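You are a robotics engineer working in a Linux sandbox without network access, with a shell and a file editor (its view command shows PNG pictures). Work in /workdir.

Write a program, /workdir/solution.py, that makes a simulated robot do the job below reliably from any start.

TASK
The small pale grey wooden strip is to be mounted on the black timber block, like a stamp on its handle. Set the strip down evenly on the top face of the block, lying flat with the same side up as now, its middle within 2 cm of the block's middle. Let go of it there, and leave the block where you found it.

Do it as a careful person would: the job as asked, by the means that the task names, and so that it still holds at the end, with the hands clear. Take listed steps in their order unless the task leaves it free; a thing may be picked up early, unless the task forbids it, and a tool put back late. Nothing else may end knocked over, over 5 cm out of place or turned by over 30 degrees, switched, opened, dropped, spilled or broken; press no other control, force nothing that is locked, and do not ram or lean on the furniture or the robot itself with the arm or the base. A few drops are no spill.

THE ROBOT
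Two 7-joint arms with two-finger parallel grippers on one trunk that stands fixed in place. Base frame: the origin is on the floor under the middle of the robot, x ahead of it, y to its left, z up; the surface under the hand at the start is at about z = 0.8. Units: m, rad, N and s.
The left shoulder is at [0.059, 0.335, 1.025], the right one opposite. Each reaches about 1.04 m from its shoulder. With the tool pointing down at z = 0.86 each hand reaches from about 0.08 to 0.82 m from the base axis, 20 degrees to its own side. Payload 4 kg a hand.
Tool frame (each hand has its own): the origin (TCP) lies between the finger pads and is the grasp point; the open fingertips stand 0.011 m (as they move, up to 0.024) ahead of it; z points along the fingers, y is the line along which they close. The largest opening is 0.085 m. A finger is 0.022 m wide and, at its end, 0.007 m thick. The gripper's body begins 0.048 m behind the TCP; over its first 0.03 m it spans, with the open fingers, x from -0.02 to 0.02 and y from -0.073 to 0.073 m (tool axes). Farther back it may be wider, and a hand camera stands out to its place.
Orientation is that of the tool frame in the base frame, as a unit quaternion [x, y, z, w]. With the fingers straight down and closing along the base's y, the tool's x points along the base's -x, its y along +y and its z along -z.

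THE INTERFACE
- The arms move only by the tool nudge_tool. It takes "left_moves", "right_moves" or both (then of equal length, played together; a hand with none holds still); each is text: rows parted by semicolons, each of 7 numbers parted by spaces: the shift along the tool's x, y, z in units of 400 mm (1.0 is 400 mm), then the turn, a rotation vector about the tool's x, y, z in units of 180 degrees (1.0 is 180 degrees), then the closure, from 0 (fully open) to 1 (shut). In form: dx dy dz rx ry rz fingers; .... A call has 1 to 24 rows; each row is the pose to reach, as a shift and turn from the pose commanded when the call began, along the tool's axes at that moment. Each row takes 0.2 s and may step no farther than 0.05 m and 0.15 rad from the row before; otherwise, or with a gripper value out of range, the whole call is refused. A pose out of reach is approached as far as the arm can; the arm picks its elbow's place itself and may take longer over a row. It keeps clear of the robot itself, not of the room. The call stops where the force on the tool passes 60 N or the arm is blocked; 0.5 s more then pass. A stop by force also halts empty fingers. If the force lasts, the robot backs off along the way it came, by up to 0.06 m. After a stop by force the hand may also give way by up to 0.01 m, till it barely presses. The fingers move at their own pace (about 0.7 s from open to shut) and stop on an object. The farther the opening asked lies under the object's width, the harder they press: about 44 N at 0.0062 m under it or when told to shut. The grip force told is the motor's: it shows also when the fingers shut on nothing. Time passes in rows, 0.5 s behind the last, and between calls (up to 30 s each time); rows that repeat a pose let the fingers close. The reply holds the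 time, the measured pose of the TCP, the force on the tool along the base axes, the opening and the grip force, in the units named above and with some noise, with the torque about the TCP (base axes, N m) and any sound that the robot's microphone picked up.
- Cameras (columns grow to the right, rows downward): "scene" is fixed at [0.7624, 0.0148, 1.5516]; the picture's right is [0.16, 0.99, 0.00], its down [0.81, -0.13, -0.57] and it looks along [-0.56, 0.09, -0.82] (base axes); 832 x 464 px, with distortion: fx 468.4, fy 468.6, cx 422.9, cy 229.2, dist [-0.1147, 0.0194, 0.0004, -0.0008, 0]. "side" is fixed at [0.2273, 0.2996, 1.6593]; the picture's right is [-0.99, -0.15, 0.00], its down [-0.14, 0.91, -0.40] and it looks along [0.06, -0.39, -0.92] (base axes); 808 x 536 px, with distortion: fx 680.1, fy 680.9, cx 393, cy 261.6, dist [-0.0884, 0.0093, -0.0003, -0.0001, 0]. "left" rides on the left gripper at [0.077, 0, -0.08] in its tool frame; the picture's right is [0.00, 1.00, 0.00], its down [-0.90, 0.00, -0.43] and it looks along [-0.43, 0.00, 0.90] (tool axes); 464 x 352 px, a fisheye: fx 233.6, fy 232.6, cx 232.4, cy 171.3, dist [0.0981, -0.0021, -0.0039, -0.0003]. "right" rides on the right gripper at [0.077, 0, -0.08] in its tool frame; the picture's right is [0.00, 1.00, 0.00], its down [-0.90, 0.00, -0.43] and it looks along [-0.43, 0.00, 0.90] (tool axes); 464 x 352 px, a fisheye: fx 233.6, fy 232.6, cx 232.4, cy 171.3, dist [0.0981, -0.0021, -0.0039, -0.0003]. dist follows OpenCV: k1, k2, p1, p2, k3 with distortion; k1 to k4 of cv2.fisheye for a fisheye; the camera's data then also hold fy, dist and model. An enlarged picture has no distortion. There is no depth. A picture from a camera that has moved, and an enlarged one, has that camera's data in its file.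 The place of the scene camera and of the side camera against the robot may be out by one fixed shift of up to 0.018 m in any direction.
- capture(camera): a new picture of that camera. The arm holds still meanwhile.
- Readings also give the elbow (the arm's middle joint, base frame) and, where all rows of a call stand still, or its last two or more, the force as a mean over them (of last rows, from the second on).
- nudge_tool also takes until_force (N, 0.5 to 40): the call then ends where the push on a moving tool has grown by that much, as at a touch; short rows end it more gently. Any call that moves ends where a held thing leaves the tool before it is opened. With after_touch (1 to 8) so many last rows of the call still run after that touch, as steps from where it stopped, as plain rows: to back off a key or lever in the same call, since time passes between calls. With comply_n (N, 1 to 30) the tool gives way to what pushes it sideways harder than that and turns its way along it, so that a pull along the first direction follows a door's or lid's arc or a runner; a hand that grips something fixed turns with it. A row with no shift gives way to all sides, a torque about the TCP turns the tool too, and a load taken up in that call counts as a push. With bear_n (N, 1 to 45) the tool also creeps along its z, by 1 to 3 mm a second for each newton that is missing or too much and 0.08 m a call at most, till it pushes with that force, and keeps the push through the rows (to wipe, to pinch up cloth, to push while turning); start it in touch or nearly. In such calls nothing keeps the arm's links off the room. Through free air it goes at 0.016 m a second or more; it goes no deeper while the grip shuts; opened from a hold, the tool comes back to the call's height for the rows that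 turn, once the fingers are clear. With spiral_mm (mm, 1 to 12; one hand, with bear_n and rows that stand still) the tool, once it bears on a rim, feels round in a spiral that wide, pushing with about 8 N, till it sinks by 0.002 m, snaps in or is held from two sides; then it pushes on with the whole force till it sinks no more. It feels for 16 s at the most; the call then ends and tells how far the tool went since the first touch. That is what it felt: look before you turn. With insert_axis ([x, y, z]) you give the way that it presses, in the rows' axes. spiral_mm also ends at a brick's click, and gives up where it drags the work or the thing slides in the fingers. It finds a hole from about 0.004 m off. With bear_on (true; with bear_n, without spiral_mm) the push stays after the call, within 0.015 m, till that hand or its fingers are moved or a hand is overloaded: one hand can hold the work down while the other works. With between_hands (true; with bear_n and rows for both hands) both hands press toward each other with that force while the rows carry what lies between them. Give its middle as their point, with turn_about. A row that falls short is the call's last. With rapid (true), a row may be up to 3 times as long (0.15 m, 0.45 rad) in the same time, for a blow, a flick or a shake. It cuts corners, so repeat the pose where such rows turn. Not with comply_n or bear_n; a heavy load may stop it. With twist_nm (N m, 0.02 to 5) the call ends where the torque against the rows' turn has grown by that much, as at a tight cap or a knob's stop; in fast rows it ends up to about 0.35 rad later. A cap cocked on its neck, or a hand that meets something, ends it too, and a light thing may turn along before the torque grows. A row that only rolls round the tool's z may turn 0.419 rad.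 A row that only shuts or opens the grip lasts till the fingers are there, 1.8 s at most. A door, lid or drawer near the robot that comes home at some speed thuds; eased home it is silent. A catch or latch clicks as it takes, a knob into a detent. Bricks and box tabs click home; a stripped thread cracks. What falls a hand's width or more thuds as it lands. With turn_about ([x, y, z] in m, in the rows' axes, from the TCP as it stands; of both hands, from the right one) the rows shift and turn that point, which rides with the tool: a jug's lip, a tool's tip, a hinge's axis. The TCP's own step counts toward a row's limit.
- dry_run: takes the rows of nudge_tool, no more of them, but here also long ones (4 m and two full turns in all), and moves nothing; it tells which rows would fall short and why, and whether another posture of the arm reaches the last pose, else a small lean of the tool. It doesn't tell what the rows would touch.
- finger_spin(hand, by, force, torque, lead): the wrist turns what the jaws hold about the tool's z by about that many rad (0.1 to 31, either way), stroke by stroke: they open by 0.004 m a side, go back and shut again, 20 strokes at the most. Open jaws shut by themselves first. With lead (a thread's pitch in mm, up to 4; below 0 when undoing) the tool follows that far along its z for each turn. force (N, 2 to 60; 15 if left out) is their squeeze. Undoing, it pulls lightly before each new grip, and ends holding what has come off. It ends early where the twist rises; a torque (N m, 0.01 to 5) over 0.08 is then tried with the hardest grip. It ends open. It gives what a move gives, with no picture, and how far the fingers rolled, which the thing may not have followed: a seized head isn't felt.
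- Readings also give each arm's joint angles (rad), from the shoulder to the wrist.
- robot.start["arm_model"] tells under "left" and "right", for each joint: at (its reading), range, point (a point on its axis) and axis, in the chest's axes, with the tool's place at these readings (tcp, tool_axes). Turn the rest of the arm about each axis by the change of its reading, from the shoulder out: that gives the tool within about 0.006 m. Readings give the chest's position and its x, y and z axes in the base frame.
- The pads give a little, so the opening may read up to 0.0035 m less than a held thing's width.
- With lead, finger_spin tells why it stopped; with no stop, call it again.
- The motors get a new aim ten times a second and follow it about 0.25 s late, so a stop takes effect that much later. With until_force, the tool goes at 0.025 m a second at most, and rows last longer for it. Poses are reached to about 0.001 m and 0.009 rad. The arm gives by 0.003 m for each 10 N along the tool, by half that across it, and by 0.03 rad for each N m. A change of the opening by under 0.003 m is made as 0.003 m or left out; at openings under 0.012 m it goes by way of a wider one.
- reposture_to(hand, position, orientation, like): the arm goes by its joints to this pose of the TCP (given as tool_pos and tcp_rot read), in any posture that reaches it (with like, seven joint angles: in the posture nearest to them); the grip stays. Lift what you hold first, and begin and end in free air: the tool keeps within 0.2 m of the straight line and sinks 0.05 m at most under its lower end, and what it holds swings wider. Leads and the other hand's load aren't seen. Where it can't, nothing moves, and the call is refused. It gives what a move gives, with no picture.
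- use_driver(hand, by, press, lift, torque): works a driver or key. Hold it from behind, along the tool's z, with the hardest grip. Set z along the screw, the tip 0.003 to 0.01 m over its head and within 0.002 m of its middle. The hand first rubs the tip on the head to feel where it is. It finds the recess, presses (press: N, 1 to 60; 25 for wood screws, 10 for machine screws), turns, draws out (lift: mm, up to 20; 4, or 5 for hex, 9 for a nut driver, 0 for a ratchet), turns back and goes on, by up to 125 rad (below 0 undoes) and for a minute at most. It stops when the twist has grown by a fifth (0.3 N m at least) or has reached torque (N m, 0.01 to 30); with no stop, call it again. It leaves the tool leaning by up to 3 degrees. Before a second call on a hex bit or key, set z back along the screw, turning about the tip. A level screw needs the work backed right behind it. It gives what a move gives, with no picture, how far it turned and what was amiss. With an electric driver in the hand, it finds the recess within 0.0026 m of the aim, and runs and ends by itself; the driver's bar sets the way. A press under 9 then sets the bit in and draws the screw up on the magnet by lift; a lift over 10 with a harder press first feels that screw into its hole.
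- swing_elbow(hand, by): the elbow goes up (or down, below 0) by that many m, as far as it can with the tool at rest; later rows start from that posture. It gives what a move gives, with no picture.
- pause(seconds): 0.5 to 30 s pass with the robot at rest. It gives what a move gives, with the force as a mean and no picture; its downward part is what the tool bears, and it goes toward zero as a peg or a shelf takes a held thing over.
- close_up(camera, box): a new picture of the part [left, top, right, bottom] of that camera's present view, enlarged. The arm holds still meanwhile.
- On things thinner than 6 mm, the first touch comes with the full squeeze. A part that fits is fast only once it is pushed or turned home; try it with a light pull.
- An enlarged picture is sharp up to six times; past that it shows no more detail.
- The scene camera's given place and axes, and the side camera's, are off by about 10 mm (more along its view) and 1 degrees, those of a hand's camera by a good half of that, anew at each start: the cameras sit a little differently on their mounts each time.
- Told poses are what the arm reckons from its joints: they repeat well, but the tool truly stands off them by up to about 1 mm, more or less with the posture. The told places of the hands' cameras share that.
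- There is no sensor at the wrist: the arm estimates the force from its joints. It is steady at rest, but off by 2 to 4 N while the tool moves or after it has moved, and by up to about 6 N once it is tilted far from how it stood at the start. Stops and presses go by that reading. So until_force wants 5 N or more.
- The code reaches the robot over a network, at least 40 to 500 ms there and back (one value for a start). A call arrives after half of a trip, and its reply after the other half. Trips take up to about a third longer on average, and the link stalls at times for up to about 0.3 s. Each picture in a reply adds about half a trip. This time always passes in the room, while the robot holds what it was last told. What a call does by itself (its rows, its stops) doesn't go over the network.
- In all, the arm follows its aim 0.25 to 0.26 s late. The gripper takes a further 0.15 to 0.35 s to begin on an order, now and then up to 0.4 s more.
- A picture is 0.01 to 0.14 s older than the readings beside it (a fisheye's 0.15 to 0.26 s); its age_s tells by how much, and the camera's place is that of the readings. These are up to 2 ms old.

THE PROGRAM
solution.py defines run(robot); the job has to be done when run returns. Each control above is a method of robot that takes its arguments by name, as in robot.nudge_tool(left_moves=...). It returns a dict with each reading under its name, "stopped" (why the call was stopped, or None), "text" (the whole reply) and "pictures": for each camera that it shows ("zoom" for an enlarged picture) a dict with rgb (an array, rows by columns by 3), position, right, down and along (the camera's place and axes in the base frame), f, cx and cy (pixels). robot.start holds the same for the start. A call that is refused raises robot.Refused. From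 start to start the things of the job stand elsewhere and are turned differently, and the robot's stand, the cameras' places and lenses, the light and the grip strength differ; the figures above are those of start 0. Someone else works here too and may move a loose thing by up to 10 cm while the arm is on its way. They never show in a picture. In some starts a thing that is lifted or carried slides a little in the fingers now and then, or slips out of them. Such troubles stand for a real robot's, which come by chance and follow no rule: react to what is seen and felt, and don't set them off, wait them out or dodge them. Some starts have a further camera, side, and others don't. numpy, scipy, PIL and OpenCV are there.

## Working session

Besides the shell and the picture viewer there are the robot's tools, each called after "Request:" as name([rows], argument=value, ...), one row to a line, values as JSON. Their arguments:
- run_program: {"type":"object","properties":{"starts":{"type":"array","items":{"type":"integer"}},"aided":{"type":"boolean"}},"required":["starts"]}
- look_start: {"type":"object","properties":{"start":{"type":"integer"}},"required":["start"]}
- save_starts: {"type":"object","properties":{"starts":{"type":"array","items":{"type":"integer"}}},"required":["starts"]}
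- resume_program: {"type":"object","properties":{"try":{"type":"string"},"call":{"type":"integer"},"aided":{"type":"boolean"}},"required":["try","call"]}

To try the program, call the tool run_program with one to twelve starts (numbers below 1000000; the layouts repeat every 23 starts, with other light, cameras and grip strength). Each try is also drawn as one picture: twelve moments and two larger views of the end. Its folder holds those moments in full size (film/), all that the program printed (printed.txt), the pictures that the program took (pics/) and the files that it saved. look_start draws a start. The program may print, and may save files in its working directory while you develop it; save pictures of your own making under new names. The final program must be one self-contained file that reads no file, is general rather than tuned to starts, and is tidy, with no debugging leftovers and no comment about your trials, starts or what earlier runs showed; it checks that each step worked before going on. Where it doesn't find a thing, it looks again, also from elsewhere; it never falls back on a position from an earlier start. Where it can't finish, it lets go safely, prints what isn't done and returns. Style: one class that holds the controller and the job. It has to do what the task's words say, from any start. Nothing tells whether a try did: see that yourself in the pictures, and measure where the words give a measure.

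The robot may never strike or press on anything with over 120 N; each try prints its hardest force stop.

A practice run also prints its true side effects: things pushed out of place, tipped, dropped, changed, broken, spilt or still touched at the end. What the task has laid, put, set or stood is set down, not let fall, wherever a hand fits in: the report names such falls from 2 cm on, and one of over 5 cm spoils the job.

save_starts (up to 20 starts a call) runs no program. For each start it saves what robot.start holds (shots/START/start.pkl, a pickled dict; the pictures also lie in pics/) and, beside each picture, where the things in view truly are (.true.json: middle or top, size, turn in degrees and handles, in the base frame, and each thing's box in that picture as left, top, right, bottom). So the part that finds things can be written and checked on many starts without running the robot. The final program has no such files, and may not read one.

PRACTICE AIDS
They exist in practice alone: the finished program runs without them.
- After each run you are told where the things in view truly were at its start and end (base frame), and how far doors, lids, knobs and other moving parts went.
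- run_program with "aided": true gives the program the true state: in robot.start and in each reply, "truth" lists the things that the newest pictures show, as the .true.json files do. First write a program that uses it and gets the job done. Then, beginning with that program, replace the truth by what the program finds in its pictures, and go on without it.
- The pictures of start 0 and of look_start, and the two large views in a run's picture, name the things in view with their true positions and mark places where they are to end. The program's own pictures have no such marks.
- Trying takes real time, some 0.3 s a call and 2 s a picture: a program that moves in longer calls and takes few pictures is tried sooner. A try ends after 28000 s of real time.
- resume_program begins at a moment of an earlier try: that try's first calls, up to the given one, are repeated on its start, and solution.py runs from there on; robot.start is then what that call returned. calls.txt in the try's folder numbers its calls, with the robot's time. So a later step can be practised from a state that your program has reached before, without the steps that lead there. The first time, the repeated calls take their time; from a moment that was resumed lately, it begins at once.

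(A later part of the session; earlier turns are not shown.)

Request:
run_program(starts=[89,48])

```text
start 89: the program ran to its end; ended at 105 s after 32 calls; force stops 0; side effects: none; picture: runs/031_start89/film.png
truly, at the start (base frame, m): wooden packer middle [0.262, 0.272, 0.808], turned 90.0 degrees; timber offcut middle [0.465, -0.189, 0.818], turned 167.0 degrees; test valve lever middle [0.466, 0.415, 0.845], turned to 0.0 degrees (shut 0.0, open 90.0); gauge coupler second cam lever middle [0.51, 0.343, 0.818], turned to 0.0 degrees (shut 0.0, open 125.0); gauge coupler middle [0.482, 0.39, 0.827], turned -177.0 degrees; gauge coupler first cam lever middle [0.459, 0.341, 0.818], turned to 0.0 degrees (shut 0.0, open 125.0); spare clamp screw middle [0.56, 0.446, 0.809], turned to 0.0 degrees (shut 0.0, open 720.0); spare clamp screw middle [0.607, 0.429, 0.809], turned to 0.0 degrees (shut 0.0, open 720.0); hose clamp middle [0.621, 0.417, 0.809], turned 100.0 degrees; hose clamp middle [0.572, 0.461, 0.809], turned -170.0 degrees; clamp tray middle [0.6, 0.465, 0.815], turned 90.0 degrees; strainer bowl middle [0.728, 0.405, 0.875], turned 90.0 degrees; nut driver middle [0.478, 0.122, 0.816], turned 94.0 degrees; dust cap first cam lever middle [0.498, 0.539, 0.818], turned to -0.0 degrees (shut 0.0, open 125.0); strainer hose clamp screw middle [0.737, 0.315, 0.842], turned to 630.0 degrees (shut 0.0, open 720.0); hose clamp middle [0.621, 0.507, 0.809], turned -70.0 degrees
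truly, at the end (base frame, m): wooden packer middle [0.262, 0.272, 0.808], turned 90.0 degrees; timber offcut middle [0.465, -0.189, 0.818], turned 167.0 degrees; gauge coupler first cam lever middle [0.459, 0.341, 0.818], turned to 0.0 degrees (shut 0.0, open 125.0); test valve lever middle [0.466, 0.415, 0.845], turned to 0.0 degrees (shut 0.0, open 90.0); nut driver middle [0.478, 0.122, 0.816], turned 94.0 degrees; gauge coupler middle [0.482, 0.39, 0.827], turned -177.0 degrees; gauge coupler second cam lever middle [0.51, 0.343, 0.818], turned to 0.0 degrees (shut 0.0, open 125.0); hose clamp middle [0.572, 0.461, 0.809], turned -170.0 degrees; dust cap second cam lever middle [0.449, 0.548, 0.818], turned to -0.0 degrees (shut 0.0, open 125.0); spare clamp screw middle [0.607, 0.429, 0.809], turned to 0.0 degrees (shut 0.0, open 720.0); dust cap first cam lever middle [0.498, 0.539, 0.818], turned to -0.0 degrees (shut 0.0, open 125.0); hose clamp middle [0.621, 0.417, 0.809], turned 100.0 degrees; dust cap middle [0.475, 0.551, 0.818], turned -10.0 degrees; clamp tray middle [0.6, 0.465, 0.815], turned 90.0 degrees; strainer bowl middle [0.728, 0.405, 0.875], turned 90.0 degrees; pump outlet clamp screw middle [0.584, -0.056, 0.855], turned to 630.0 degrees (shut 0.0, open 720.0)
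truly, parts that move: test valve lever turns from 0 (shut) to 90 (open) degrees: 0 at the start, 0 to 0 on the way, 0 at the end; gauge coupler second cam lever turns from 0 (shut) to 125 (open) degrees: 0 at the start, 0 to 0 on the way, 0 at the end; gauge coupler first cam lever turns from 0 (shut) to 125 (open) degrees: 0 at the start, 0 to 0 on the way, 0 at the end; spare clamp screw turns from 0 (shut) to 720 (open) degrees: 0 at the start, 0 to 0 on the way, 0 at the end; spare clamp screw turns from 0 (shut) to 720 (open) degrees: 0 at the start, 0 to 0 on the way, 0 at the end; dust cap first cam lever turns from 0 (shut) to 125 (open) degrees: -0 at the start, -0 to -0 on the way, -0 at the end; strainer hose clamp screw turns from 0 (shut) to 720 (open) degrees: 630 at the start, 630 to 630 on the way, 630 at the end; pump outlet clamp screw turns from 0 (shut) to 720 (open) degrees: 630 at the start, 630 to 630 on the way, 630 at the end
flipped [ 0.27  0.27  0.9  -2.93  0.53  0.  ] [-0.4   0.49 -0.62  2.04  0.06  1.18  2.66]
far [ 0.4  -0.1   0.92 -0.28  0.53  0.  ] [ 1.75  0.64  0.98  1.83 -0.4   0.51 -0.4 ]
unwound [ 0.36  0.26  1.08 -2.8  -0.   -0.  ] [ 0.64 -0.01  0.41  1.76  0.01  1.39  2.56]
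flipped [0.27 0.28 0.9  2.4  0.52 0.  ] [ 0.3   0.42 -0.2   2.05  0.21  1.21 -3.03]
far [ 0.4  -0.1   0.92 -0.28  0.52 -0.01] [ 0.71  0.56 -0.57  1.8   1.07  0.81 -1.65]
unwound [ 0.36  0.26  1.08 -2.8  -0.    0.  ] [-0.39  0.01 -0.62  1.74  0.01  1.39  2.57]

start 48: the program ran to its end; ended at 108 s after 33 calls; force stops 0; side effects: none; picture: runs/031_start48/film.png
truly, at the start (base frame, m): wooden packer middle [0.302, 0.245, 0.808], turned 90.0 degrees; timber offcut middle [0.356, -0.133, 0.818], turned -10.0 degrees; nut driver middle [0.478, 0.172, 0.816], turned 94.0 degrees; pump outlet clamp screw middle [0.584, -0.006, 0.855], turned to 630.0 degrees (shut 0.0, open 720.0); gauge coupler first cam lever middle [0.459, 0.391, 0.818], turned to 0.0 degrees (shut 0.0, open 125.0); gauge coupler second cam lever middle [0.51, 0.393, 0.818], turned to 0.0 degrees (shut 0.0, open 125.0); gauge coupler middle [0.482, 0.44, 0.827], turned -177.0 degrees; test valve lever middle [0.466, 0.465, 0.845], turned to 0.0 degrees (shut 0.0, open 90.0); outlet hose middle [0.697, -0.102, 0.85]; pump wire middle [0.691, -0.132, 0.824]; strainer hose clamp screw middle [0.737, 0.364, 0.842], turned to 630.0 degrees (shut 0.0, open 720.0); spare clamp screw middle [0.56, 0.496, 0.809], turned to 0.0 degrees (shut 0.0, open 720.0); hose clamp middle [0.621, 0.467, 0.809], turned 100.0 degrees; spare clamp screw middle [0.607, 0.479, 0.809], turned to 0.0 degrees (shut 0.0, open 720.0); strainer bowl middle [0.728, 0.455, 0.875], turned 90.0 degrees; hose clamp middle [0.572, 0.51, 0.809], turned -170.0 degrees
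truly, at the end (base frame, m): wooden packer middle [0.302, 0.245, 0.808], turned 90.0 degrees; timber offcut middle [0.356, -0.133, 0.818], turned -10.0 degrees; nut driver middle [0.478, 0.172, 0.816], turned 94.0 degrees; gauge coupler first cam lever middle [0.459, 0.391, 0.818], turned to 0.0 degrees (shut 0.0, open 125.0); gauge coupler second cam lever middle [0.51, 0.393, 0.818], turned to 0.0 degrees (shut 0.0, open 125.0); test valve lever middle [0.466, 0.465, 0.845], turned to 0.0 degrees (shut 0.0, open 90.0); gauge coupler middle [0.482, 0.44, 0.827], turned -177.0 degrees; spare clamp screw middle [0.56, 0.496, 0.809], turned to 0.0 degrees (shut 0.0, open 720.0); pump outlet clamp screw middle [0.584, -0.006, 0.855], turned to 630.0 degrees (shut 0.0, open 720.0); hose clamp middle [0.572, 0.51, 0.809], turned -170.0 degrees; spare clamp screw middle [0.607, 0.479, 0.809], turned to 0.0 degrees (shut 0.0, open 720.0); hose clamp middle [0.621, 0.467, 0.809], turned 100.0 degrees; dust cap second cam lever middle [0.449, 0.598, 0.818], turned to -0.0 degrees (shut 0.0, open 125.0); dust cap first cam lever middle [0.499, 0.589, 0.818], turned to -0.0 degrees (shut 0.0, open 125.0); clamp tray middle [0.6, 0.515, 0.815], turned 90.0 degrees; dust cap middle [0.475, 0.601, 0.818], turned -10.0 degrees
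truly, parts that move: pump outlet clamp screw turns from 0 (shut) to 720 (open) degrees: 630 at the start, 630 to 630 on the way, 630 at the end; gauge coupler first cam lever turns from 0 (shut) to 125 (open) degrees: 0 at the start, 0 to 0 on the way, 0 at the end; gauge coupler second cam lever turns from 0 (shut) to 125 (open) degrees: 0 at the start, 0 to 0 on the way, 0 at the end; test valve lever turns from 0 (shut) to 90 (open) degrees: 0 at the start, 0 to 0 on the way, 0 at the end; strainer hose clamp screw turns from 0 (shut) to 720 (open) degrees: 630 at the start, 630 to 630 on the way, 630 at the end; spare clamp screw turns from 0 (shut) to 720 (open) degrees: 0 at the start, 0 to 0 on the way, 0 at the end; spare clamp screw turns from 0 (shut) to 720 (open) degrees: 0 at the start, 0 to 0 on the way, 0 at the end; dust cap second cam lever turns from 0 (shut) to 125 (open) degrees: -0 at the start, -0 to -0 on the way, -0 at the end
flipped [ 0.27  0.27  0.9  -2.93  0.53 -0.  ] [ 2.31 -1.1   1.54  2.08  0.61  1.48  1.8 ]
far [ 0.39 -0.04  0.92 -0.74  0.52 -0.01] [ 3.06 -0.96  1.55  2.13  1.57  1.13 -1.43]
unwound [ 0.36  0.26  1.08 -2.8  -0.    0.  ] [ 0.66 -0.02  0.43  1.76  0.01  1.39  2.57]
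flipped [0.27 0.27 0.9  2.39 0.53 0.  ] [ 0.3   0.42 -0.21  2.05  0.22  1.21 -3.04]
far [ 0.4  -0.1   0.92 -0.28  0.52 -0.  ] [ 0.7   0.56 -0.58  1.79  1.06  0.81 -1.63]
unwound [ 0.36  0.26  1.08 -2.8  -0.    0.  ] [-0.42  0.01 -0.65  1.74  0.01  1.39  2.57]
```

```bash
cd /workdir && cp main.py main_v6.py && cp main.py solution.py && tail -3 solution.py && awk 'length>100' solution.py
```

```text
def run(robot):
    StripMounter(robot).run()
```

Request:
run_program(starts=[101,102,103,104,105,106,107,108,109,110,111,112])

```text
start 101: the program ran to its end; ended at 68 s after 36 calls; force stops 0; side effects: none; picture: runs/032_start101/film.png
truly, at the start (base frame, m): wooden packer middle [0.282, 0.107, 0.808], turned 90.0 degrees; timber offcut middle [0.404, -0.055, 0.818], turned 152.0 degrees; nut driver middle [0.478, 0.172, 0.816], turned 94.0 degrees; gauge needle middle [0.483, 0.419, 0.855], turned to 0.0 degrees (shut 0.0, open 270.0); gauge coupler first cam lever middle [0.459, 0.391, 0.818], turned to 0.0 degrees (shut 0.0, open 125.0); gauge coupler second cam lever middle [0.51, 0.393, 0.818], turned to 0.0 degrees (shut 0.0, open 125.0); gauge coupler middle [0.482, 0.44, 0.827], turned -177.0 degrees; pump outlet clamp screw middle [0.584, -0.006, 0.855], turned to 630.0 degrees (shut 0.0, open 720.0); test valve lever middle [0.466, 0.465, 0.845], turned to 0.0 degrees (shut 0.0, open 90.0); strainer hose clamp screw middle [0.737, 0.365, 0.842], turned to 630.0 degrees (shut 0.0, open 720.0); inlet hose middle [0.753, 0.208, 0.819]; hose clamp middle [0.621, 0.467, 0.809], turned 100.0 degrees; spare clamp screw middle [0.607, 0.479, 0.809], turned to 0.0 degrees (shut 0.0, open 720.0); spare clamp screw middle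 [0.56, 0.496, 0.809], turned to 0.0 degrees (shut 0.0, open 720.0); strainer bowl middle [0.728, 0.455, 0.875], turned 90.0 degrees; hose clamp middle [0.572, 0.511, 0.809], turned -170.0 degrees
truly, at the end (base frame, m): wooden packer middle [0.404, -0.055, 0.844], turned 50.0 degrees; timber offcut middle [0.404, -0.055, 0.818], turned 152.0 degrees; pump outlet clamp screw middle [0.584, -0.006, 0.855], turned to 630.0 degrees (shut 0.0, open 720.0); nut driver middle [0.478, 0.172, 0.816], turned 94.0 degrees; outlet hose middle [0.697, -0.102, 0.85]; pump wire middle [0.691, -0.132, 0.824]; gauge coupler first cam lever middle [0.459, 0.391, 0.818], turned to 0.0 degrees (shut 0.0, open 125.0); gauge coupler second cam lever middle [0.51, 0.393, 0.818], turned to 0.0 degrees (shut 0.0, open 125.0); gauge needle middle [0.483, 0.419, 0.855], turned to 0.0 degrees (shut 0.0, open 270.0); inlet hose middle [0.753, 0.208, 0.819]
truly, parts that move: gauge needle turns from 0 (shut) to 270 (open) degrees: 0 at the start, 0 to 0 on the way, 0 at the end; gauge coupler first cam lever turns from 0 (shut) to 125 (open) degrees: 0 at the start, 0 to 0 on the way, 0 at the end; gauge coupler second cam lever turns from 0 (shut) to 125 (open) degrees: 0 at the start, 0 to 0 on the way, 0 at the end; pump outlet clamp screw turns from 0 (shut) to 720 (open) degrees: 630 at the start, 630 to 630 on the way, 630 at the end; test valve lever turns from 0 (shut) to 90 (open) degrees: 0 at the start, 0 to 0 on the way, 0 at the end; strainer hose clamp screw turns from 0 (shut) to 720 (open) degrees: 630 at the start, 630 to 630 on the way, 630 at the end; spare clamp screw turns from 0 (shut) to 720 (open) degrees: 0 at the start, 0 to 0 on the way, 0 at the end; spare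 clamp screw turns from 0 (shut) to 720 (open) degrees: 0 at the start, 0 to 0 on the way, 0 at the end
The strip lies on the middle of the block.

start 102: the program ran to its end; ended at 66 s after 36 calls; force stops 0; side effects: none; picture: runs/032_start102/film.png
truly, at the start (base frame, m): wooden packer middle [0.381, 0.135, 0.808], turned 90.0 degrees; timber offcut middle [0.454, -0.101, 0.818], turned 108.0 degrees; nut driver middle [0.478, 0.122, 0.816], turned 94.0 degrees; gauge coupler second cam lever middle [0.51, 0.343, 0.818], turned to 0.0 degrees (shut 0.0, open 125.0); gauge coupler first cam lever middle [0.459, 0.341, 0.818], turned to 0.0 degrees (shut 0.0, open 125.0); gauge coupler middle [0.482, 0.39, 0.827], turned -177.0 degrees; test valve lever middle [0.466, 0.415, 0.845], turned to 0.0 degrees (shut 0.0, open 90.0); pump outlet clamp screw middle [0.584, -0.056, 0.855], turned to 630.0 degrees (shut 0.0, open 720.0); spare clamp screw middle [0.56, 0.446, 0.809], turned to 0.0 degrees (shut 0.0, open 720.0); hose clamp middle [0.621, 0.417, 0.809], turned 100.0 degrees; spare clamp screw middle [0.607, 0.429, 0.809], turned to 0.0 degrees (shut 0.0, open 720.0); strainer bowl middle [0.728, 0.405, 0.875], turned 90.0 degrees; hose clamp middle [0.572, 0.461, 0.809], turned -170.0 degrees; inlet hose middle [0.753, 0.158, 0.819]; clamp tray middle [0.6, 0.465, 0.815], turned 90.0 degrees; outlet hose middle [0.697, -0.152, 0.85]
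truly, at the end (base frame, m): wooden packer middle [0.456, -0.105, 0.844], turned 6.0 degrees; timber offcut middle [0.454, -0.101, 0.818], turned 108.0 degrees; pump outlet clamp screw middle [0.584, -0.056, 0.855], turned to 630.0 degrees (shut 0.0, open 720.0); nut driver middle [0.478, 0.122, 0.816], turned 94.0 degrees; outlet hose middle [0.697, -0.152, 0.85]; pump wire middle [0.691, -0.182, 0.824]; inlet hose middle [0.753, 0.158, 0.819]; gauge coupler first cam lever middle [0.459, 0.341, 0.818], turned to 0.0 degrees (shut 0.0, open 125.0); gauge coupler second cam lever middle [0.51, 0.343, 0.818], turned to 0.0 degrees (shut 0.0, open 125.0); rear clamp screw middle [0.831, -0.19, 0.83], turned to 0.0 degrees (shut 0.0, open 1980.0); gauge coupler middle [0.482, 0.39, 0.827], turned -177.0 degrees
truly, parts that move: gauge coupler second cam lever turns from 0 (shut) to 125 (open) degrees: 0 at the start, 0 to 0 on the way, 0 at the end; gauge coupler first cam lever turns from 0 (shut) to 125 (open) degrees: 0 at the start, 0 to 0 on the way, 0 at the end; test valve lever turns from 0 (shut) to 90 (open) degrees: 0 at the start, 0 to 0 on the way, 0 at the end; pump outlet clamp screw turns from 0 (shut) to 720 (open) degrees: 630 at the start, 630 to 630 on the way, 630 at the end; spare clamp screw turns from 0 (shut) to 720 (open) degrees: 0 at the start, 0 to 0 on the way, 0 at the end; spare clamp screw turns from 0 (shut) to 720 (open) degrees: 0 at the start, 0 to 0 on the way, 0 at the end; supply valve lever turns from 0 (shut) to 90 (open) degrees: 0 at the start, 0 to 0 on the way, 0 at the end; spare clamp screw turns from 0 (shut) to 720 (open) degrees: 0 at the start, 0 to 0 on the way, 0 at the end
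The strip lies on the middle of the block.

start 103: the program ran to its end; ended at 65 s after 36 calls; force stops 0; side effects: none; picture: runs/032_start103/film.png
truly, at the start (base frame, m): wooden packer middle [0.318, 0.074, 0.808], turned 90.0 degrees; timber offcut middle [0.591, -0.053, 0.818], turned -28.0 degrees; nut driver middle [0.528, 0.172, 0.816], turned 94.0 degrees; gauge coupler first cam lever middle [0.509, 0.391, 0.818], turned to 0.0 degrees (shut 0.0, open 125.0); gauge coupler second cam lever middle [0.56, 0.393, 0.818], turned to 0.0 degrees (shut 0.0, open 125.0); gauge coupler middle [0.532, 0.44, 0.827], turned -177.0 degrees; test valve lever middle [0.516, 0.465, 0.845], turned to 0.0 degrees (shut 0.0, open 90.0); pump outlet clamp screw middle [0.634, -0.006, 0.855], turned to 630.0 degrees (shut 0.0, open 720.0); spare clamp screw middle [0.61, 0.496, 0.809], turned to 0.0 degrees (shut 0.0, open 720.0); inlet hose middle [0.803, 0.208, 0.819]; strainer hose clamp screw middle [0.787, 0.364, 0.842], turned to 630.0 degrees (shut 0.0, open 720.0); spare clamp screw middle [0.657, 0.479, 0.809], turned to 0.0 degrees (shut 0.0, open 720.0); hose clamp middle [0.671, 0.467, 0.809], turned 100.0 degrees; hose clamp middle [0.622, 0.51, 0.809], turned -170.0 degrees; strainer bowl middle [0.778, 0.455, 0.875], turned 90.0 degrees; outlet hose middle [0.747, -0.102, 0.85]
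truly, at the end (base frame, m): wooden packer middle [0.592, -0.053, 0.844], turned 49.0 degrees; timber offcut middle [0.591, -0.053, 0.818], turned -28.0 degrees; pump outlet clamp screw middle [0.634, -0.006, 0.855], turned to 630.0 degrees (shut 0.0, open 720.0); outlet hose middle [0.747, -0.102, 0.85]; pump wire middle [0.741, -0.132, 0.824]; pump inlet clamp screw middle [0.795, 0.052, 0.843], turned to 630.0 degrees (shut 0.0, open 720.0); nut driver middle [0.528, 0.172, 0.816], turned 94.0 degrees; inlet hose middle [0.803, 0.208, 0.819]; rear clamp screw middle [0.881, -0.14, 0.83], turned to 0.0 degrees (shut 0.0, open 1980.0); cam adapter middle [0.903, -0.158, 0.818], turned 85.0 degrees; gauge coupler second cam lever middle [0.56, 0.393, 0.818], turned to 0.0 degrees (shut 0.0, open 125.0); gauge coupler first cam lever middle [0.509, 0.391, 0.818], turned to 0.0 degrees (shut 0.0, open 125.0); strainer hose clamp screw middle [0.787, 0.364, 0.842], turned to 630.0 degrees (shut 0.0, open 720.0)
truly, parts that move: gauge coupler first cam lever turns from 0 (shut) to 125 (open) degrees: 0 at the start, 0 to 0 on the way, 0 at the end; gauge coupler second cam lever turns from 0 (shut) to 125 (open) degrees: 0 at the start, 0 to 0 on the way, 0 at the end; test valve lever turns from 0 (shut) to 90 (open) degrees: 0 at the start, 0 to 0 on the way, 0 at the end; pump outlet clamp screw turns from 0 (shut) to 720 (open) degrees: 630 at the start, 630 to 630 on the way, 630 at the end; spare clamp screw turns from 0 (shut) to 720 (open) degrees: 0 at the start, 0 to 0 on the way, 0 at the end; strainer hose clamp screw turns from 0 (shut) to 720 (open) degrees: 630 at the start, 630 to 630 on the way, 630 at the end; spare clamp screw turns from 0 (shut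) to 720 (open) degrees: 0 at the start, 0 to 0 on the way, 0 at the end; rear clamp screw turns from 0 (shut) to 1980 (open) degrees: 0 at the start, 0 to 0 on the way, 0 at the end
The strip lies on the middle of the block.

start 104: the program ran to its end; ended at 61 s after 35 calls; force stops 0; side effects: none; picture: runs/032_start104/film.png
truly, at the start (base frame, m): wooden packer middle [0.293, 0.04, 0.808], turned 90.0 degrees; timber offcut middle [0.503, -0.046, 0.818], turned 20.0 degrees; nut driver middle [0.478, 0.172, 0.816], turned 94.0 degrees; gauge needle middle [0.483, 0.419, 0.855], turned to 0.0 degrees (shut 0.0, open 270.0); gauge coupler second cam lever middle [0.51, 0.393, 0.818], turned to 0.0 degrees (shut 0.0, open 125.0); gauge coupler first cam lever middle [0.459, 0.391, 0.818], turned to 0.0 degrees (shut 0.0, open 125.0); pump outlet clamp screw middle [0.584, -0.006, 0.855], turned to 630.0 degrees (shut 0.0, open 720.0); gauge coupler middle [0.482, 0.44, 0.827], turned -177.0 degrees; test valve lever middle [0.466, 0.465, 0.845], turned to 0.0 degrees (shut 0.0, open 90.0); inlet hose middle [0.753, 0.208, 0.819]; hose clamp middle [0.621, 0.467, 0.809], turned 100.0 degrees; spare clamp screw middle [0.607, 0.479, 0.809], turned to 0.0 degrees (shut 0.0, open 720.0); spare clamp screw middle [0.56, 0.496, 0.809], turned to 0.0 degrees (shut 0.0, open 720.0); strainer bowl middle [0.728, 0.455, 0.875], turned 90.0 degrees; hose clamp middle [0.572, 0.511, 0.809], turned -170.0 degrees; clamp tray middle [0.6, 0.515, 0.815], turned 90.0 degrees
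truly, at the end (base frame, m): wooden packer middle [0.504, -0.047, 0.844], turned 97.0 degrees; timber offcut middle [0.503, -0.046, 0.818], turned 20.0 degrees; pump outlet clamp screw middle [0.584, -0.006, 0.855], turned to 630.0 degrees (shut 0.0, open 720.0); nut driver middle [0.478, 0.172, 0.816], turned 94.0 degrees; outlet hose middle [0.697, -0.102, 0.85]; pump wire middle [0.691, -0.132, 0.824]; pump inlet clamp screw middle [0.745, 0.052, 0.843], turned to 630.0 degrees (shut 0.0, open 720.0); inlet hose middle [0.753, 0.208, 0.819]; rear clamp screw middle [0.831, -0.14, 0.83], turned to 0.0 degrees (shut 0.0, open 1980.0); gauge coupler first cam lever middle [0.459, 0.391, 0.818], turned to 0.0 degrees (shut 0.0, open 125.0); gauge coupler second cam lever middle [0.51, 0.393, 0.818], turned to 0.0 degrees (shut 0.0, open 125.0); gauge needle middle [0.483, 0.419, 0.855], turned to 0.0 degrees (shut 0.0, open 270.0); cam adapter middle [0.853, -0.158, 0.818], turned 85.0 degrees; gauge coupler middle [0.482, 0.44, 0.827], turned -177.0 degrees
truly, parts that move: gauge needle turns from 0 (shut) to 270 (open) degrees: 0 at the start, 0 to 0 on the way, 0 at the end; gauge coupler second cam lever turns from 0 (shut) to 125 (open) degrees: 0 at the start, 0 to 0 on the way, 0 at the end; gauge coupler first cam lever turns from 0 (shut) to 125 (open) degrees: 0 at the start, 0 to 0 on the way, 0 at the end; pump outlet clamp screw turns from 0 (shut) to 720 (open) degrees: 630 at the start, 630 to 630 on the way, 630 at the end; test valve lever turns from 0 (shut) to 90 (open) degrees: 0 at the start, 0 to 0 on the way, 0 at the end; spare clamp screw turns from 0 (shut) to 720 (open) degrees: 0 at the start, 0 to 0 on the way, 0 at the end; spare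 clamp screw turns from 0 (shut) to 720 (open) degrees: 0 at the start, 0 to 0 on the way, 0 at the end; rear clamp screw turns from 0 (shut) to 1980 (open) degrees: 0 at the start, 0 to 0 on the way, 0 at the end
The strip lies on the middle of the block.

start 105: the program ran to its end; ended at 70 s after 39 calls; force stops 0; side effects: none; picture: runs/032_start105/film.png
truly, at the start (base frame, m): wooden packer middle [0.282, 0.162, 0.808], turned 90.0 degrees; timber offcut middle [0.467, -0.176, 0.818], turned 105.0 degrees; nut driver middle [0.528, 0.122, 0.816], turned 94.0 degrees; gauge coupler first cam lever middle [0.509, 0.341, 0.818], turned to 0.0 degrees (shut 0.0, open 125.0); pump outlet clamp screw middle [0.634, -0.056, 0.855], turned to 630.0 degrees (shut 0.0, open 720.0); gauge coupler second cam lever middle [0.56, 0.343, 0.818], turned to 0.0 degrees (shut 0.0, open 125.0); gauge coupler middle [0.532, 0.39, 0.827], turned -177.0 degrees; test valve lever middle [0.516, 0.415, 0.845], turned to 0.0 degrees (shut 0.0, open 90.0); outlet hose middle [0.747, -0.152, 0.85]; pump wire middle [0.741, -0.182, 0.824]; spare clamp screw middle [0.657, 0.429, 0.809], turned to 0.0 degrees (shut 0.0, open 720.0); hose clamp middle [0.671, 0.417, 0.809], turned 100.0 degrees; hose clamp middle [0.622, 0.461, 0.809], turned -170.0 degrees; inlet hose middle [0.803, 0.158, 0.819]
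truly, at the end (base frame, m): wooden packer middle [0.466, -0.169, 0.844], turned -178.0 degrees; timber offcut middle [0.467, -0.176, 0.818], turned 105.0 degrees; pump outlet clamp screw middle [0.634, -0.056, 0.855], turned to 630.0 degrees (shut 0.0, open 720.0); outlet hose middle [0.747, -0.152, 0.85]; pump wire middle [0.741, -0.182, 0.824]; nut driver middle [0.528, 0.122, 0.816], turned 94.0 degrees; rear clamp screw middle [0.881, -0.19, 0.83], turned to 0.0 degrees (shut 0.0, open 1980.0)
truly, parts that move: gauge coupler first cam lever turns from 0 (shut) to 125 (open) degrees: 0 at the start, 0 to 0 on the way, 0 at the end; pump outlet clamp screw turns from 0 (shut) to 720 (open) degrees: 630 at the start, 630 to 630 on the way, 630 at the end; gauge coupler second cam lever turns from 0 (shut) to 125 (open) degrees: 0 at the start, 0 to 0 on the way, 0 at the end; test valve lever turns from 0 (shut) to 90 (open) degrees: 0 at the start, 0 to 0 on the way, 0 at the end; spare clamp screw turns from 0 (shut) to 720 (open) degrees: 0 at the start, 0 to 0 on the way, 0 at the end; rear clamp screw turns from 0 (shut) to 1980 (open) degrees: 0 at the start, 0 to 0 on the way, 0 at the end; dust cap second cam lever turns from 0 (shut) to 125 (open) degrees: -0 at the start, -0 to -0 on the way, -0 at the end
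The strip lies on the middle of the block.

start 106: the program ran to its end; ended at 77 s after 46 calls; force stops 0; side effects: none; picture: runs/032_start106/film.png
truly, at the start (base frame, m): wooden packer middle [0.324, -0.046, 0.808], turned 90.0 degrees; timber offcut middle [0.402, -0.112, 0.818], turned -8.0 degrees; pump outlet clamp screw middle [0.584, -0.006, 0.855], turned to 630.0 degrees (shut 0.0, open 720.0); nut driver middle [0.478, 0.172, 0.816], turned 94.0 degrees; pump inlet clamp screw middle [0.745, 0.052, 0.843], turned to 630.0 degrees (shut 0.0, open 720.0); outlet hose middle [0.697, -0.102, 0.85]; pump wire middle [0.691, -0.132, 0.824]; gauge coupler first cam lever middle [0.459, 0.391, 0.818], turned to 0.0 degrees (shut 0.0, open 125.0); gauge coupler second cam lever middle [0.51, 0.393, 0.818], turned to 0.0 degrees (shut 0.0, open 125.0); inlet hose middle [0.753, 0.208, 0.819]; gauge coupler middle [0.482, 0.44, 0.827], turned -177.0 degrees; test valve lever middle [0.466, 0.465, 0.845], turned to 0.0 degrees (shut 0.0, open 90.0)
truly, at the end (base frame, m): wooden packer middle [0.402, -0.111, 0.844], turned 69.0 degrees; timber offcut middle [0.402, -0.112, 0.818], turned -8.0 degrees; pump outlet clamp screw middle [0.584, -0.006, 0.855], turned to 630.0 degrees (shut 0.0, open 720.0); nut driver middle [0.478, 0.172, 0.816], turned 94.0 degrees; outlet hose middle [0.697, -0.102, 0.85]; pump wire middle [0.691, -0.132, 0.824]; pump inlet clamp screw middle [0.745, 0.052, 0.843], turned to 630.0 degrees (shut 0.0, open 720.0)
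truly, parts that move: pump outlet clamp screw turns from 0 (shut) to 720 (open) degrees: 630 at the start, 630 to 630 on the way, 630 at the end; pump inlet clamp screw turns from 0 (shut) to 720 (open) degrees: 630 at the start, 630 to 630 on the way, 630 at the end; gauge coupler first cam lever turns from 0 (shut) to 125 (open) degrees: 0 at the start, 0 to 0 on the way, 0 at the end; gauge coupler second cam lever turns from 0 (shut) to 125 (open) degrees: 0 at the start, 0 to 0 on the way, 0 at the end; test valve lever turns from 0 (shut) to 90 (open) degrees: 0 at the start, 0 to 0 on the way, 0 at the end; rear clamp screw turns from 0 (shut) to 1980 (open) degrees: 0 at the start, 0 to 0 on the way, 0 at the end
The strip lies on the middle of the block.

start 107: the program ran to its end; ended at 61 s after 36 calls; force stops 0; side effects: none; picture: runs/032_start107/film.png
truly, at the start (base frame, m): wooden packer middle [0.362, 0.077, 0.808], turned 90.0 degrees; timber offcut middle [0.607, -0.119, 0.818], turned -162.0 degrees; nut driver middle [0.528, 0.122, 0.816], turned 94.0 degrees; gauge coupler first cam lever middle [0.509, 0.341, 0.818], turned to 0.0 degrees (shut 0.0, open 125.0); gauge coupler second cam lever middle [0.56, 0.343, 0.818], turned to 0.0 degrees (shut 0.0, open 125.0); gauge coupler middle [0.532, 0.39, 0.827], turned -177.0 degrees; test valve lever middle [0.516, 0.415, 0.845], turned to 0.0 degrees (shut 0.0, open 90.0); outlet hose middle [0.747, -0.152, 0.85]; pump wire middle [0.741, -0.182, 0.824]; spare clamp screw middle [0.61, 0.446, 0.809], turned to 0.0 degrees (shut 0.0, open 720.0)
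truly, at the end (base frame, m): wooden packer middle [0.612, -0.118, 0.844], turned 97.0 degrees; timber offcut middle [0.607, -0.119, 0.818], turned -162.0 degrees; pump outlet clamp screw middle [0.634, -0.056, 0.855], turned to 630.0 degrees (shut 0.0, open 720.0); outlet hose middle [0.748, -0.152, 0.85]; pump wire middle [0.741, -0.182, 0.824]; pump inlet clamp screw middle [0.795, 0.002, 0.843], turned to 630.0 degrees (shut 0.0, open 720.0); nut driver middle [0.528, 0.122, 0.816], turned 94.0 degrees; inlet hose middle [0.803, 0.158, 0.819]; rear clamp screw middle [0.881, -0.19, 0.83], turned to 0.0 degrees (shut 0.0, open 1980.0); cam adapter middle [0.903, -0.208, 0.818], turned 85.0 degrees; gauge coupler second cam lever middle [0.56, 0.343, 0.818], turned to 0.0 degrees (shut 0.0, open 125.0); spare wire middle [0.966, -0.255, 0.898]; gauge coupler first cam lever middle [0.509, 0.341, 0.818], turned to 0.0 degrees (shut 0.0, open 125.0); strainer hose clamp screw middle [0.787, 0.315, 0.842], turned to 630.0 degrees (shut 0.0, open 720.0)
truly, parts that move: gauge coupler first cam lever turns from 0 (shut) to 125 (open) degrees: 0 at the start, 0 to 0 on the way, 0 at the end; gauge coupler second cam lever turns from 0 (shut) to 125 (open) degrees: 0 at the start, 0 to 0 on the way, 0 at the end; test valve lever turns from 0 (shut) to 90 (open) degrees: 0 at the start, 0 to 0 on the way, 0 at the end; spare clamp screw turns from 0 (shut) to 720 (open) degrees: 0 at the start, 0 to 0 on the way, 0 at the end; pump inlet clamp screw turns from 0 (shut) to 720 (open) degrees: 630 at the start, 630 to 630 on the way, 630 at the end; pump outlet clamp screw turns from 0 (shut) to 720 (open) degrees: 630 at the start, 630 to 630 on the way, 630 at the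 end; rear clamp screw turns from 0 (shut) to 1980 (open) degrees: 0 at the start, 0 to 0 on the way, 0 at the end; strainer hose clamp screw turns from 0 (shut) to 720 (open) degrees: 630 at the start, 630 to 630 on the way, 630 at the end
The strip lies on the middle of the block.

start 108: the program ran to its end; ended at 75 s after 37 calls; force stops 0; side effects: none; picture: runs/032_start108/film.png
truly, at the start (base frame, m): wooden packer middle [0.411, 0.09, 0.808], turned 90.0 degrees; timber offcut middle [0.516, -0.025, 0.818], turned 82.0 degrees; nut driver middle [0.528, 0.222, 0.816], turned 94.0 degrees; gauge coupler first cam lever middle [0.509, 0.441, 0.818], turned to 0.0 degrees (shut 0.0, open 125.0); pump outlet clamp screw middle [0.634, 0.044, 0.855], turned to 630.0 degrees (shut 0.0, open 720.0); gauge coupler second cam lever middle [0.56, 0.443, 0.818], turned to 0.0 degrees (shut 0.0, open 125.0); gauge coupler middle [0.532, 0.49, 0.827], turned -177.0 degrees; test valve lever middle [0.516, 0.515, 0.845], turned to 0.0 degrees (shut 0.0, open 90.0); inlet hose middle [0.803, 0.258, 0.819]; pump inlet clamp screw middle [0.795, 0.102, 0.843], turned to 630.0 degrees (shut 0.0, open 720.0); strainer hose clamp screw middle [0.787, 0.414, 0.842], turned to 630.0 degrees (shut 0.0, open 720.0); spare clamp screw middle [0.61, 0.546, 0.809], turned to 0.0 degrees (shut 0.0, open 720.0); hose clamp middle [0.671, 0.517, 0.809], turned 100.0 degrees; spare clamp screw middle [0.657, 0.529, 0.809], turned to 0.0 degrees (shut 0.0, open 720.0); outlet hose middle [0.747, -0.052, 0.85]; hose clamp middle [0.622, 0.56, 0.809], turned -170.0 degrees
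truly, at the end (base frame, m): wooden packer middle [0.516, -0.025, 0.844], turned -20.0 degrees; timber offcut middle [0.516, -0.025, 0.818], turned 82.0 degrees; pump outlet clamp screw middle [0.634, 0.044, 0.855], turned to 630.0 degrees (shut 0.0, open 720.0); nut driver middle [0.528, 0.222, 0.816], turned 94.0 degrees; outlet hose middle [0.747, -0.052, 0.85]; pump wire middle [0.741, -0.082, 0.824]; pump inlet clamp screw middle [0.795, 0.102, 0.843], turned to 630.0 degrees (shut 0.0, open 720.0); inlet hose middle [0.803, 0.258, 0.819]; rear clamp screw middle [0.881, -0.09, 0.83], turned to 0.0 degrees (shut 0.0, open 1980.0); gauge coupler second cam lever middle [0.56, 0.443, 0.818], turned to 0.0 degrees (shut 0.0, open 125.0)
truly, parts that move: gauge coupler first cam lever turns from 0 (shut) to 125 (open) degrees: 0 at the start, 0 to 0 on the way, 0 at the end; pump outlet clamp screw turns from 0 (shut) to 720 (open) degrees: 630 at the start, 630 to 630 on the way, 630 at the end; gauge coupler second cam lever turns from 0 (shut) to 125 (open) degrees: 0 at the start, 0 to 0 on the way, 0 at the end; test valve lever turns from 0 (shut) to 90 (open) degrees: 0 at the start, 0 to 0 on the way, 0 at the end; pump inlet clamp screw turns from 0 (shut) to 720 (open) degrees: 630 at the start, 630 to 630 on the way, 630 at the end; strainer hose clamp screw turns from 0 (shut) to 720 (open) degrees: 630 at the start, 630 to 630 on the way, 630 at the end; spare clamp screw turns from 0 (shut) to 720 (open) degrees: 0 at the start, 0 to 0 on the way, 0 at the end; spare clamp screw turns from 0 (shut) to 720 (open) degrees: 0 at the start, 0 to 0 on the way, 0 at the end
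The strip lies on the middle of the block.

start 109: the program ran to its end; ended at 83 s after 49 calls; force stops 0; side effects: none; picture: runs/032_start109/film.png
truly, at the start (base frame, m): wooden packer middle [0.316, -0.18, 0.808], turned 90.0 degrees; timber offcut middle [0.486, -0.17, 0.818], turned 56.0 degrees; pump outlet clamp screw middle [0.584, -0.056, 0.855], turned to 630.0 degrees (shut 0.0, open 720.0); nut driver middle [0.478, 0.122, 0.816], turned 94.0 degrees; outlet hose middle [0.697, -0.152, 0.85]; pump wire middle [0.691, -0.182, 0.824]
truly, at the end (base frame, m): wooden packer middle [0.486, -0.17, 0.844], turned -46.0 degrees; timber offcut middle [0.486, -0.17, 0.818], turned 56.0 degrees; pump outlet clamp screw middle [0.584, -0.056, 0.855], turned to 630.0 degrees (shut 0.0, open 720.0); outlet hose middle [0.697, -0.152, 0.85]; pump wire middle [0.691, -0.182, 0.824]; nut driver middle [0.478, 0.122, 0.816], turned 94.0 degrees; pump inlet clamp screw middle [0.745, 0.002, 0.843], turned to 630.0 degrees (shut 0.0, open 720.0); rear clamp screw middle [0.831, -0.19, 0.83], turned to 0.0 degrees (shut 0.0, open 1980.0); inlet hose middle [0.753, 0.158, 0.819]; cam adapter middle [0.853, -0.208, 0.818], turned 85.0 degrees
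truly, parts that move: pump outlet clamp screw turns from 0 (shut) to 720 (open) degrees: 630 at the start, 630 to 630 on the way, 630 at the end; gauge coupler first cam lever turns from 0 (shut) to 125 (open) degrees: 0 at the start, 0 to 0 on the way, 0 at the end; gauge coupler second cam lever turns from 0 (shut) to 125 (open) degrees: 0 at the start, 0 to 0 on the way, 0 at the end; test valve lever turns from 0 (shut) to 90 (open) degrees: 0 at the start, 0 to 0 on the way, 0 at the end; strainer hose clamp screw turns from 0 (shut) to 720 (open) degrees: 630 at the start, 630 to 630 on the way, 630 at the end; spare clamp screw turns from 0 (shut) to 720 (open) degrees: 0 at the start, 0 to 0 on the way, 0 at the end; rear clamp screw turns from 0 (shut) to 1980 (open) degrees: 0 at the start, 0 to 0 on the way, 0 at the end; pump inlet clamp screw turns from 0 (shut) to 720 (open) degrees: 630 at the start, 630 to 630 on the way, 630 at the end
The strip lies on the middle of the block.

start 110: the program ran to its end; ended at 65 s after 36 calls; force stops 0; side effects: none; picture: runs/032_start110/film.png
truly, at the start (base frame, m): wooden packer middle [0.417, -0.14, 0.808], turned 90.0 degrees; timber offcut middle [0.681, -0.306, 0.818], turned -166.0 degrees; nut driver middle [0.628, 0.022, 0.816], turned 94.0 degrees; gauge coupler first cam lever middle [0.609, 0.241, 0.818], turned to 0.0 degrees (shut 0.0, open 125.0); gauge coupler second cam lever middle [0.66, 0.243, 0.818], turned to 0.0 degrees (shut 0.0, open 125.0)
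truly, at the end (base frame, m): wooden packer middle [0.68, -0.305, 0.844], turned 44.0 degrees; timber offcut middle [0.681, -0.306, 0.818], turned -166.0 degrees; pump outlet clamp screw middle [0.734, -0.156, 0.855], turned to 630.0 degrees (shut 0.0, open 720.0); outlet hose middle [0.847, -0.252, 0.85]; pump wire middle [0.841, -0.282, 0.824]; pump inlet clamp screw middle [0.895, -0.098, 0.843], turned to 630.0 degrees (shut 0.0, open 720.0); nut driver middle [0.628, 0.022, 0.816], turned 94.0 degrees; rear clamp screw middle [0.981, -0.29, 0.83], turned to 0.0 degrees (shut 0.0, open 1980.0); cam adapter middle [1.003, -0.308, 0.818], turned 85.0 degrees; inlet hose middle [0.903, 0.058, 0.819]
truly, parts that move: gauge coupler first cam lever turns from 0 (shut) to 125 (open) degrees: 0 at the start, 0 to 0 on the way, 0 at the end; gauge coupler second cam lever turns from 0 (shut) to 125 (open) degrees: 0 at the start, 0 to 0 on the way, 0 at the end; test valve lever turns from 0 (shut) to 90 (open) degrees: 0 at the start, 0 to 0 on the way, 0 at the end; spare clamp screw turns from 0 (shut) to 720 (open) degrees: 0 at the start, 0 to 0 on the way, 0 at the end; pump outlet clamp screw turns from 0 (shut) to 720 (open) degrees: 630 at the start, 630 to 630 on the way, 630 at the end; pump inlet clamp screw turns from 0 (shut) to 720 (open) degrees: 630 at the start, 630 to 630 on the way, 630 at the end; rear clamp screw turns from 0 (shut) to 1980 (open) degrees: 0 at the start, 0 to 0 on the way, 0 at the end
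The strip lies on the middle of the block.

start 111: the program ran to its end; ended at 68 s after 38 calls; force stops 0; side effects: none; picture: runs/032_start111/film.png
truly, at the start (base frame, m): wooden packer middle [0.28, 0.053, 0.808], turned 90.0 degrees; timber offcut middle [0.468, -0.064, 0.818], turned 49.0 degrees; nut driver middle [0.478, 0.172, 0.816], turned 94.0 degrees; gauge needle middle [0.483, 0.419, 0.855], turned to 0.0 degrees (shut 0.0, open 270.0); gauge coupler second cam lever middle [0.51, 0.393, 0.818], turned to 0.0 degrees (shut 0.0, open 125.0); gauge coupler first cam lever middle [0.459, 0.391, 0.818], turned to 0.0 degrees (shut 0.0, open 125.0); pump outlet clamp screw middle [0.584, -0.006, 0.855], turned to 630.0 degrees (shut 0.0, open 720.0); gauge coupler middle [0.482, 0.44, 0.827], turned -177.0 degrees; test valve lever middle [0.466, 0.465, 0.845], turned to 0.0 degrees (shut 0.0, open 90.0); inlet hose middle [0.753, 0.208, 0.819]; strainer hose clamp screw middle [0.737, 0.365, 0.842], turned to 630.0 degrees (shut 0.0, open 720.0); hose clamp middle [0.621, 0.467, 0.809], turned 100.0 degrees; spare clamp screw middle [0.607, 0.479, 0.809], turned to 0.0 degrees (shut 0.0, open 720.0); spare clamp screw middle [0.56, 0.496, 0.809], turned to 0.0 degrees (shut 0.0, open 720.0); strainer bowl middle [0.728, 0.455, 0.875], turned 90.0 degrees; hose clamp middle [0.572, 0.511, 0.809], turned -170.0 degrees
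truly, at the end (base frame, m): wooden packer middle [0.468, -0.065, 0.844], turned -54.0 degrees; timber offcut middle [0.468, -0.064, 0.818], turned 49.0 degrees; pump outlet clamp screw middle [0.584, -0.006, 0.855], turned to 630.0 degrees (shut 0.0, open 720.0); nut driver middle [0.478, 0.172, 0.816], turned 94.0 degrees; outlet hose middle [0.697, -0.102, 0.85]; pump wire middle [0.691, -0.132, 0.824]; pump inlet clamp screw middle [0.745, 0.052, 0.843], turned to 630.0 degrees (shut 0.0, open 720.0); inlet hose middle [0.753, 0.208, 0.819]; gauge coupler first cam lever middle [0.459, 0.391, 0.818], turned to 0.0 degrees (shut 0.0, open 125.0); rear clamp screw middle [0.831, -0.14, 0.83], turned to 0.0 degrees (shut 0.0, open 1980.0); gauge coupler second cam lever middle [0.51, 0.393, 0.818], turned to 0.0 degrees (shut 0.0, open 125.0); gauge needle middle [0.483, 0.419, 0.855], turned to 0.0 degrees (shut 0.0, open 270.0)
truly, parts that move: gauge needle turns from 0 (shut) to 270 (open) degrees: 0 at the start, 0 to 0 on the way, 0 at the end; gauge coupler second cam lever turns from 0 (shut) to 125 (open) degrees: 0 at the start, 0 to 0 on the way, 0 at the end; gauge coupler first cam lever turns from 0 (shut) to 125 (open) degrees: 0 at the start, 0 to 0 on the way, 0 at the end; pump outlet clamp screw turns from 0 (shut) to 720 (open) degrees: 630 at the start, 630 to 630 on the way, 630 at the end; test valve lever turns from 0 (shut) to 90 (open) degrees: 0 at the start, 0 to 0 on the way, 0 at the end; strainer hose clamp screw turns from 0 (shut) to 720 (open) degrees: 630 at the start, 630 to 630 on the way, 630 at the end; spare clamp screw turns from 0 (shut) to 720 (open) degrees: 0 at the start, 0 to 0 on the way, 0 at the end; spare clamp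 screw turns from 0 (shut) to 720 (open) degrees: 0 at the start, 0 to 0 on the way, 0 at the end
The strip lies on the middle of the block.

start 112: the program ran to its end; ended at 90 s after 41 calls; force stops 0; side effects: none; picture: runs/032_start112/film.png
truly, at the start (base frame, m): wooden packer middle [0.262, 0.272, 0.808], turned 90.0 degrees; timber offcut middle [0.465, -0.189, 0.818], turned 167.0 degrees; pump outlet clamp screw middle [0.584, -0.056, 0.855], turned to 630.0 degrees (shut 0.0, open 720.0); gauge needle middle [0.483, 0.369, 0.855], turned to 0.0 degrees (shut 0.0, open 270.0); gauge coupler first cam lever middle [0.459, 0.341, 0.818], turned to 0.0 degrees (shut 0.0, open 125.0); gauge coupler second cam lever middle [0.51, 0.343, 0.818], turned to 0.0 degrees (shut 0.0, open 125.0); outlet hose middle [0.697, -0.152, 0.85]; test valve lever middle [0.466, 0.415, 0.845], turned to 0.0 degrees (shut 0.0, open 90.0); gauge coupler middle [0.482, 0.39, 0.827], turned -177.0 degrees; nut driver middle [0.478, 0.122, 0.816], turned 94.0 degrees; pump wire middle [0.691, -0.182, 0.824]; spare clamp screw middle [0.56, 0.446, 0.809], turned to 0.0 degrees (shut 0.0, open 720.0); spare clamp screw middle [0.607, 0.429, 0.809], turned to 0.0 degrees (shut 0.0, open 720.0); hose clamp middle [0.621, 0.417, 0.809], turned 100.0 degrees; hose clamp middle [0.572, 0.46, 0.809], turned -170.0 degrees; clamp tray middle [0.6, 0.465, 0.815], turned 90.0 degrees
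truly, at the end (base frame, m): wooden packer middle [0.466, -0.188, 0.844], turned -118.0 degrees; timber offcut middle [0.465, -0.189, 0.818], turned 167.0 degrees; pump outlet clamp screw middle [0.584, -0.056, 0.855], turned to 630.0 degrees (shut 0.0, open 720.0); outlet hose middle [0.697, -0.152, 0.85]; pump wire middle [0.691, -0.182, 0.824]; nut driver middle [0.478, 0.122, 0.816], turned 94.0 degrees; rear clamp screw middle [0.831, -0.19, 0.83], turned to 0.0 degrees (shut 0.0, open 1980.0); inlet hose middle [0.753, 0.158, 0.819]; cam adapter middle [0.853, -0.208, 0.818], turned 85.0 degrees
truly, parts that move: pump outlet clamp screw turns from 0 (shut) to 720 (open) degrees: 630 at the start, 630 to 630 on the way, 630 at the end; gauge needle turns from 0 (shut) to 270 (open) degrees: 0 at the start, 0 to 0 on the way, 0 at the end; gauge coupler first cam lever turns from 0 (shut) to 125 (open) degrees: 0 at the start, 0 to 0 on the way, 0 at the end; gauge coupler second cam lever turns from 0 (shut) to 125 (open) degrees: 0 at the start, 0 to 0 on the way, 0 at the end; test valve lever turns from 0 (shut) to 90 (open) degrees: 0 at the start, 0 to 0 on the way, 0 at the end; spare clamp screw turns from 0 (shut) to 720 (open) degrees: 0 at the start, 0 to 0 on the way, 0 at the end; spare clamp screw turns from 0 (shut) to 720 (open) degrees: 0 at the start, 0 to 0 on the way, 0 at the end; strainer hose clamp screw turns from 0 (shut) to 720 (open) degrees: 630 at the start, 630 to 630 on the way, 630 at the end
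The strip lies on the middle of the block.
```

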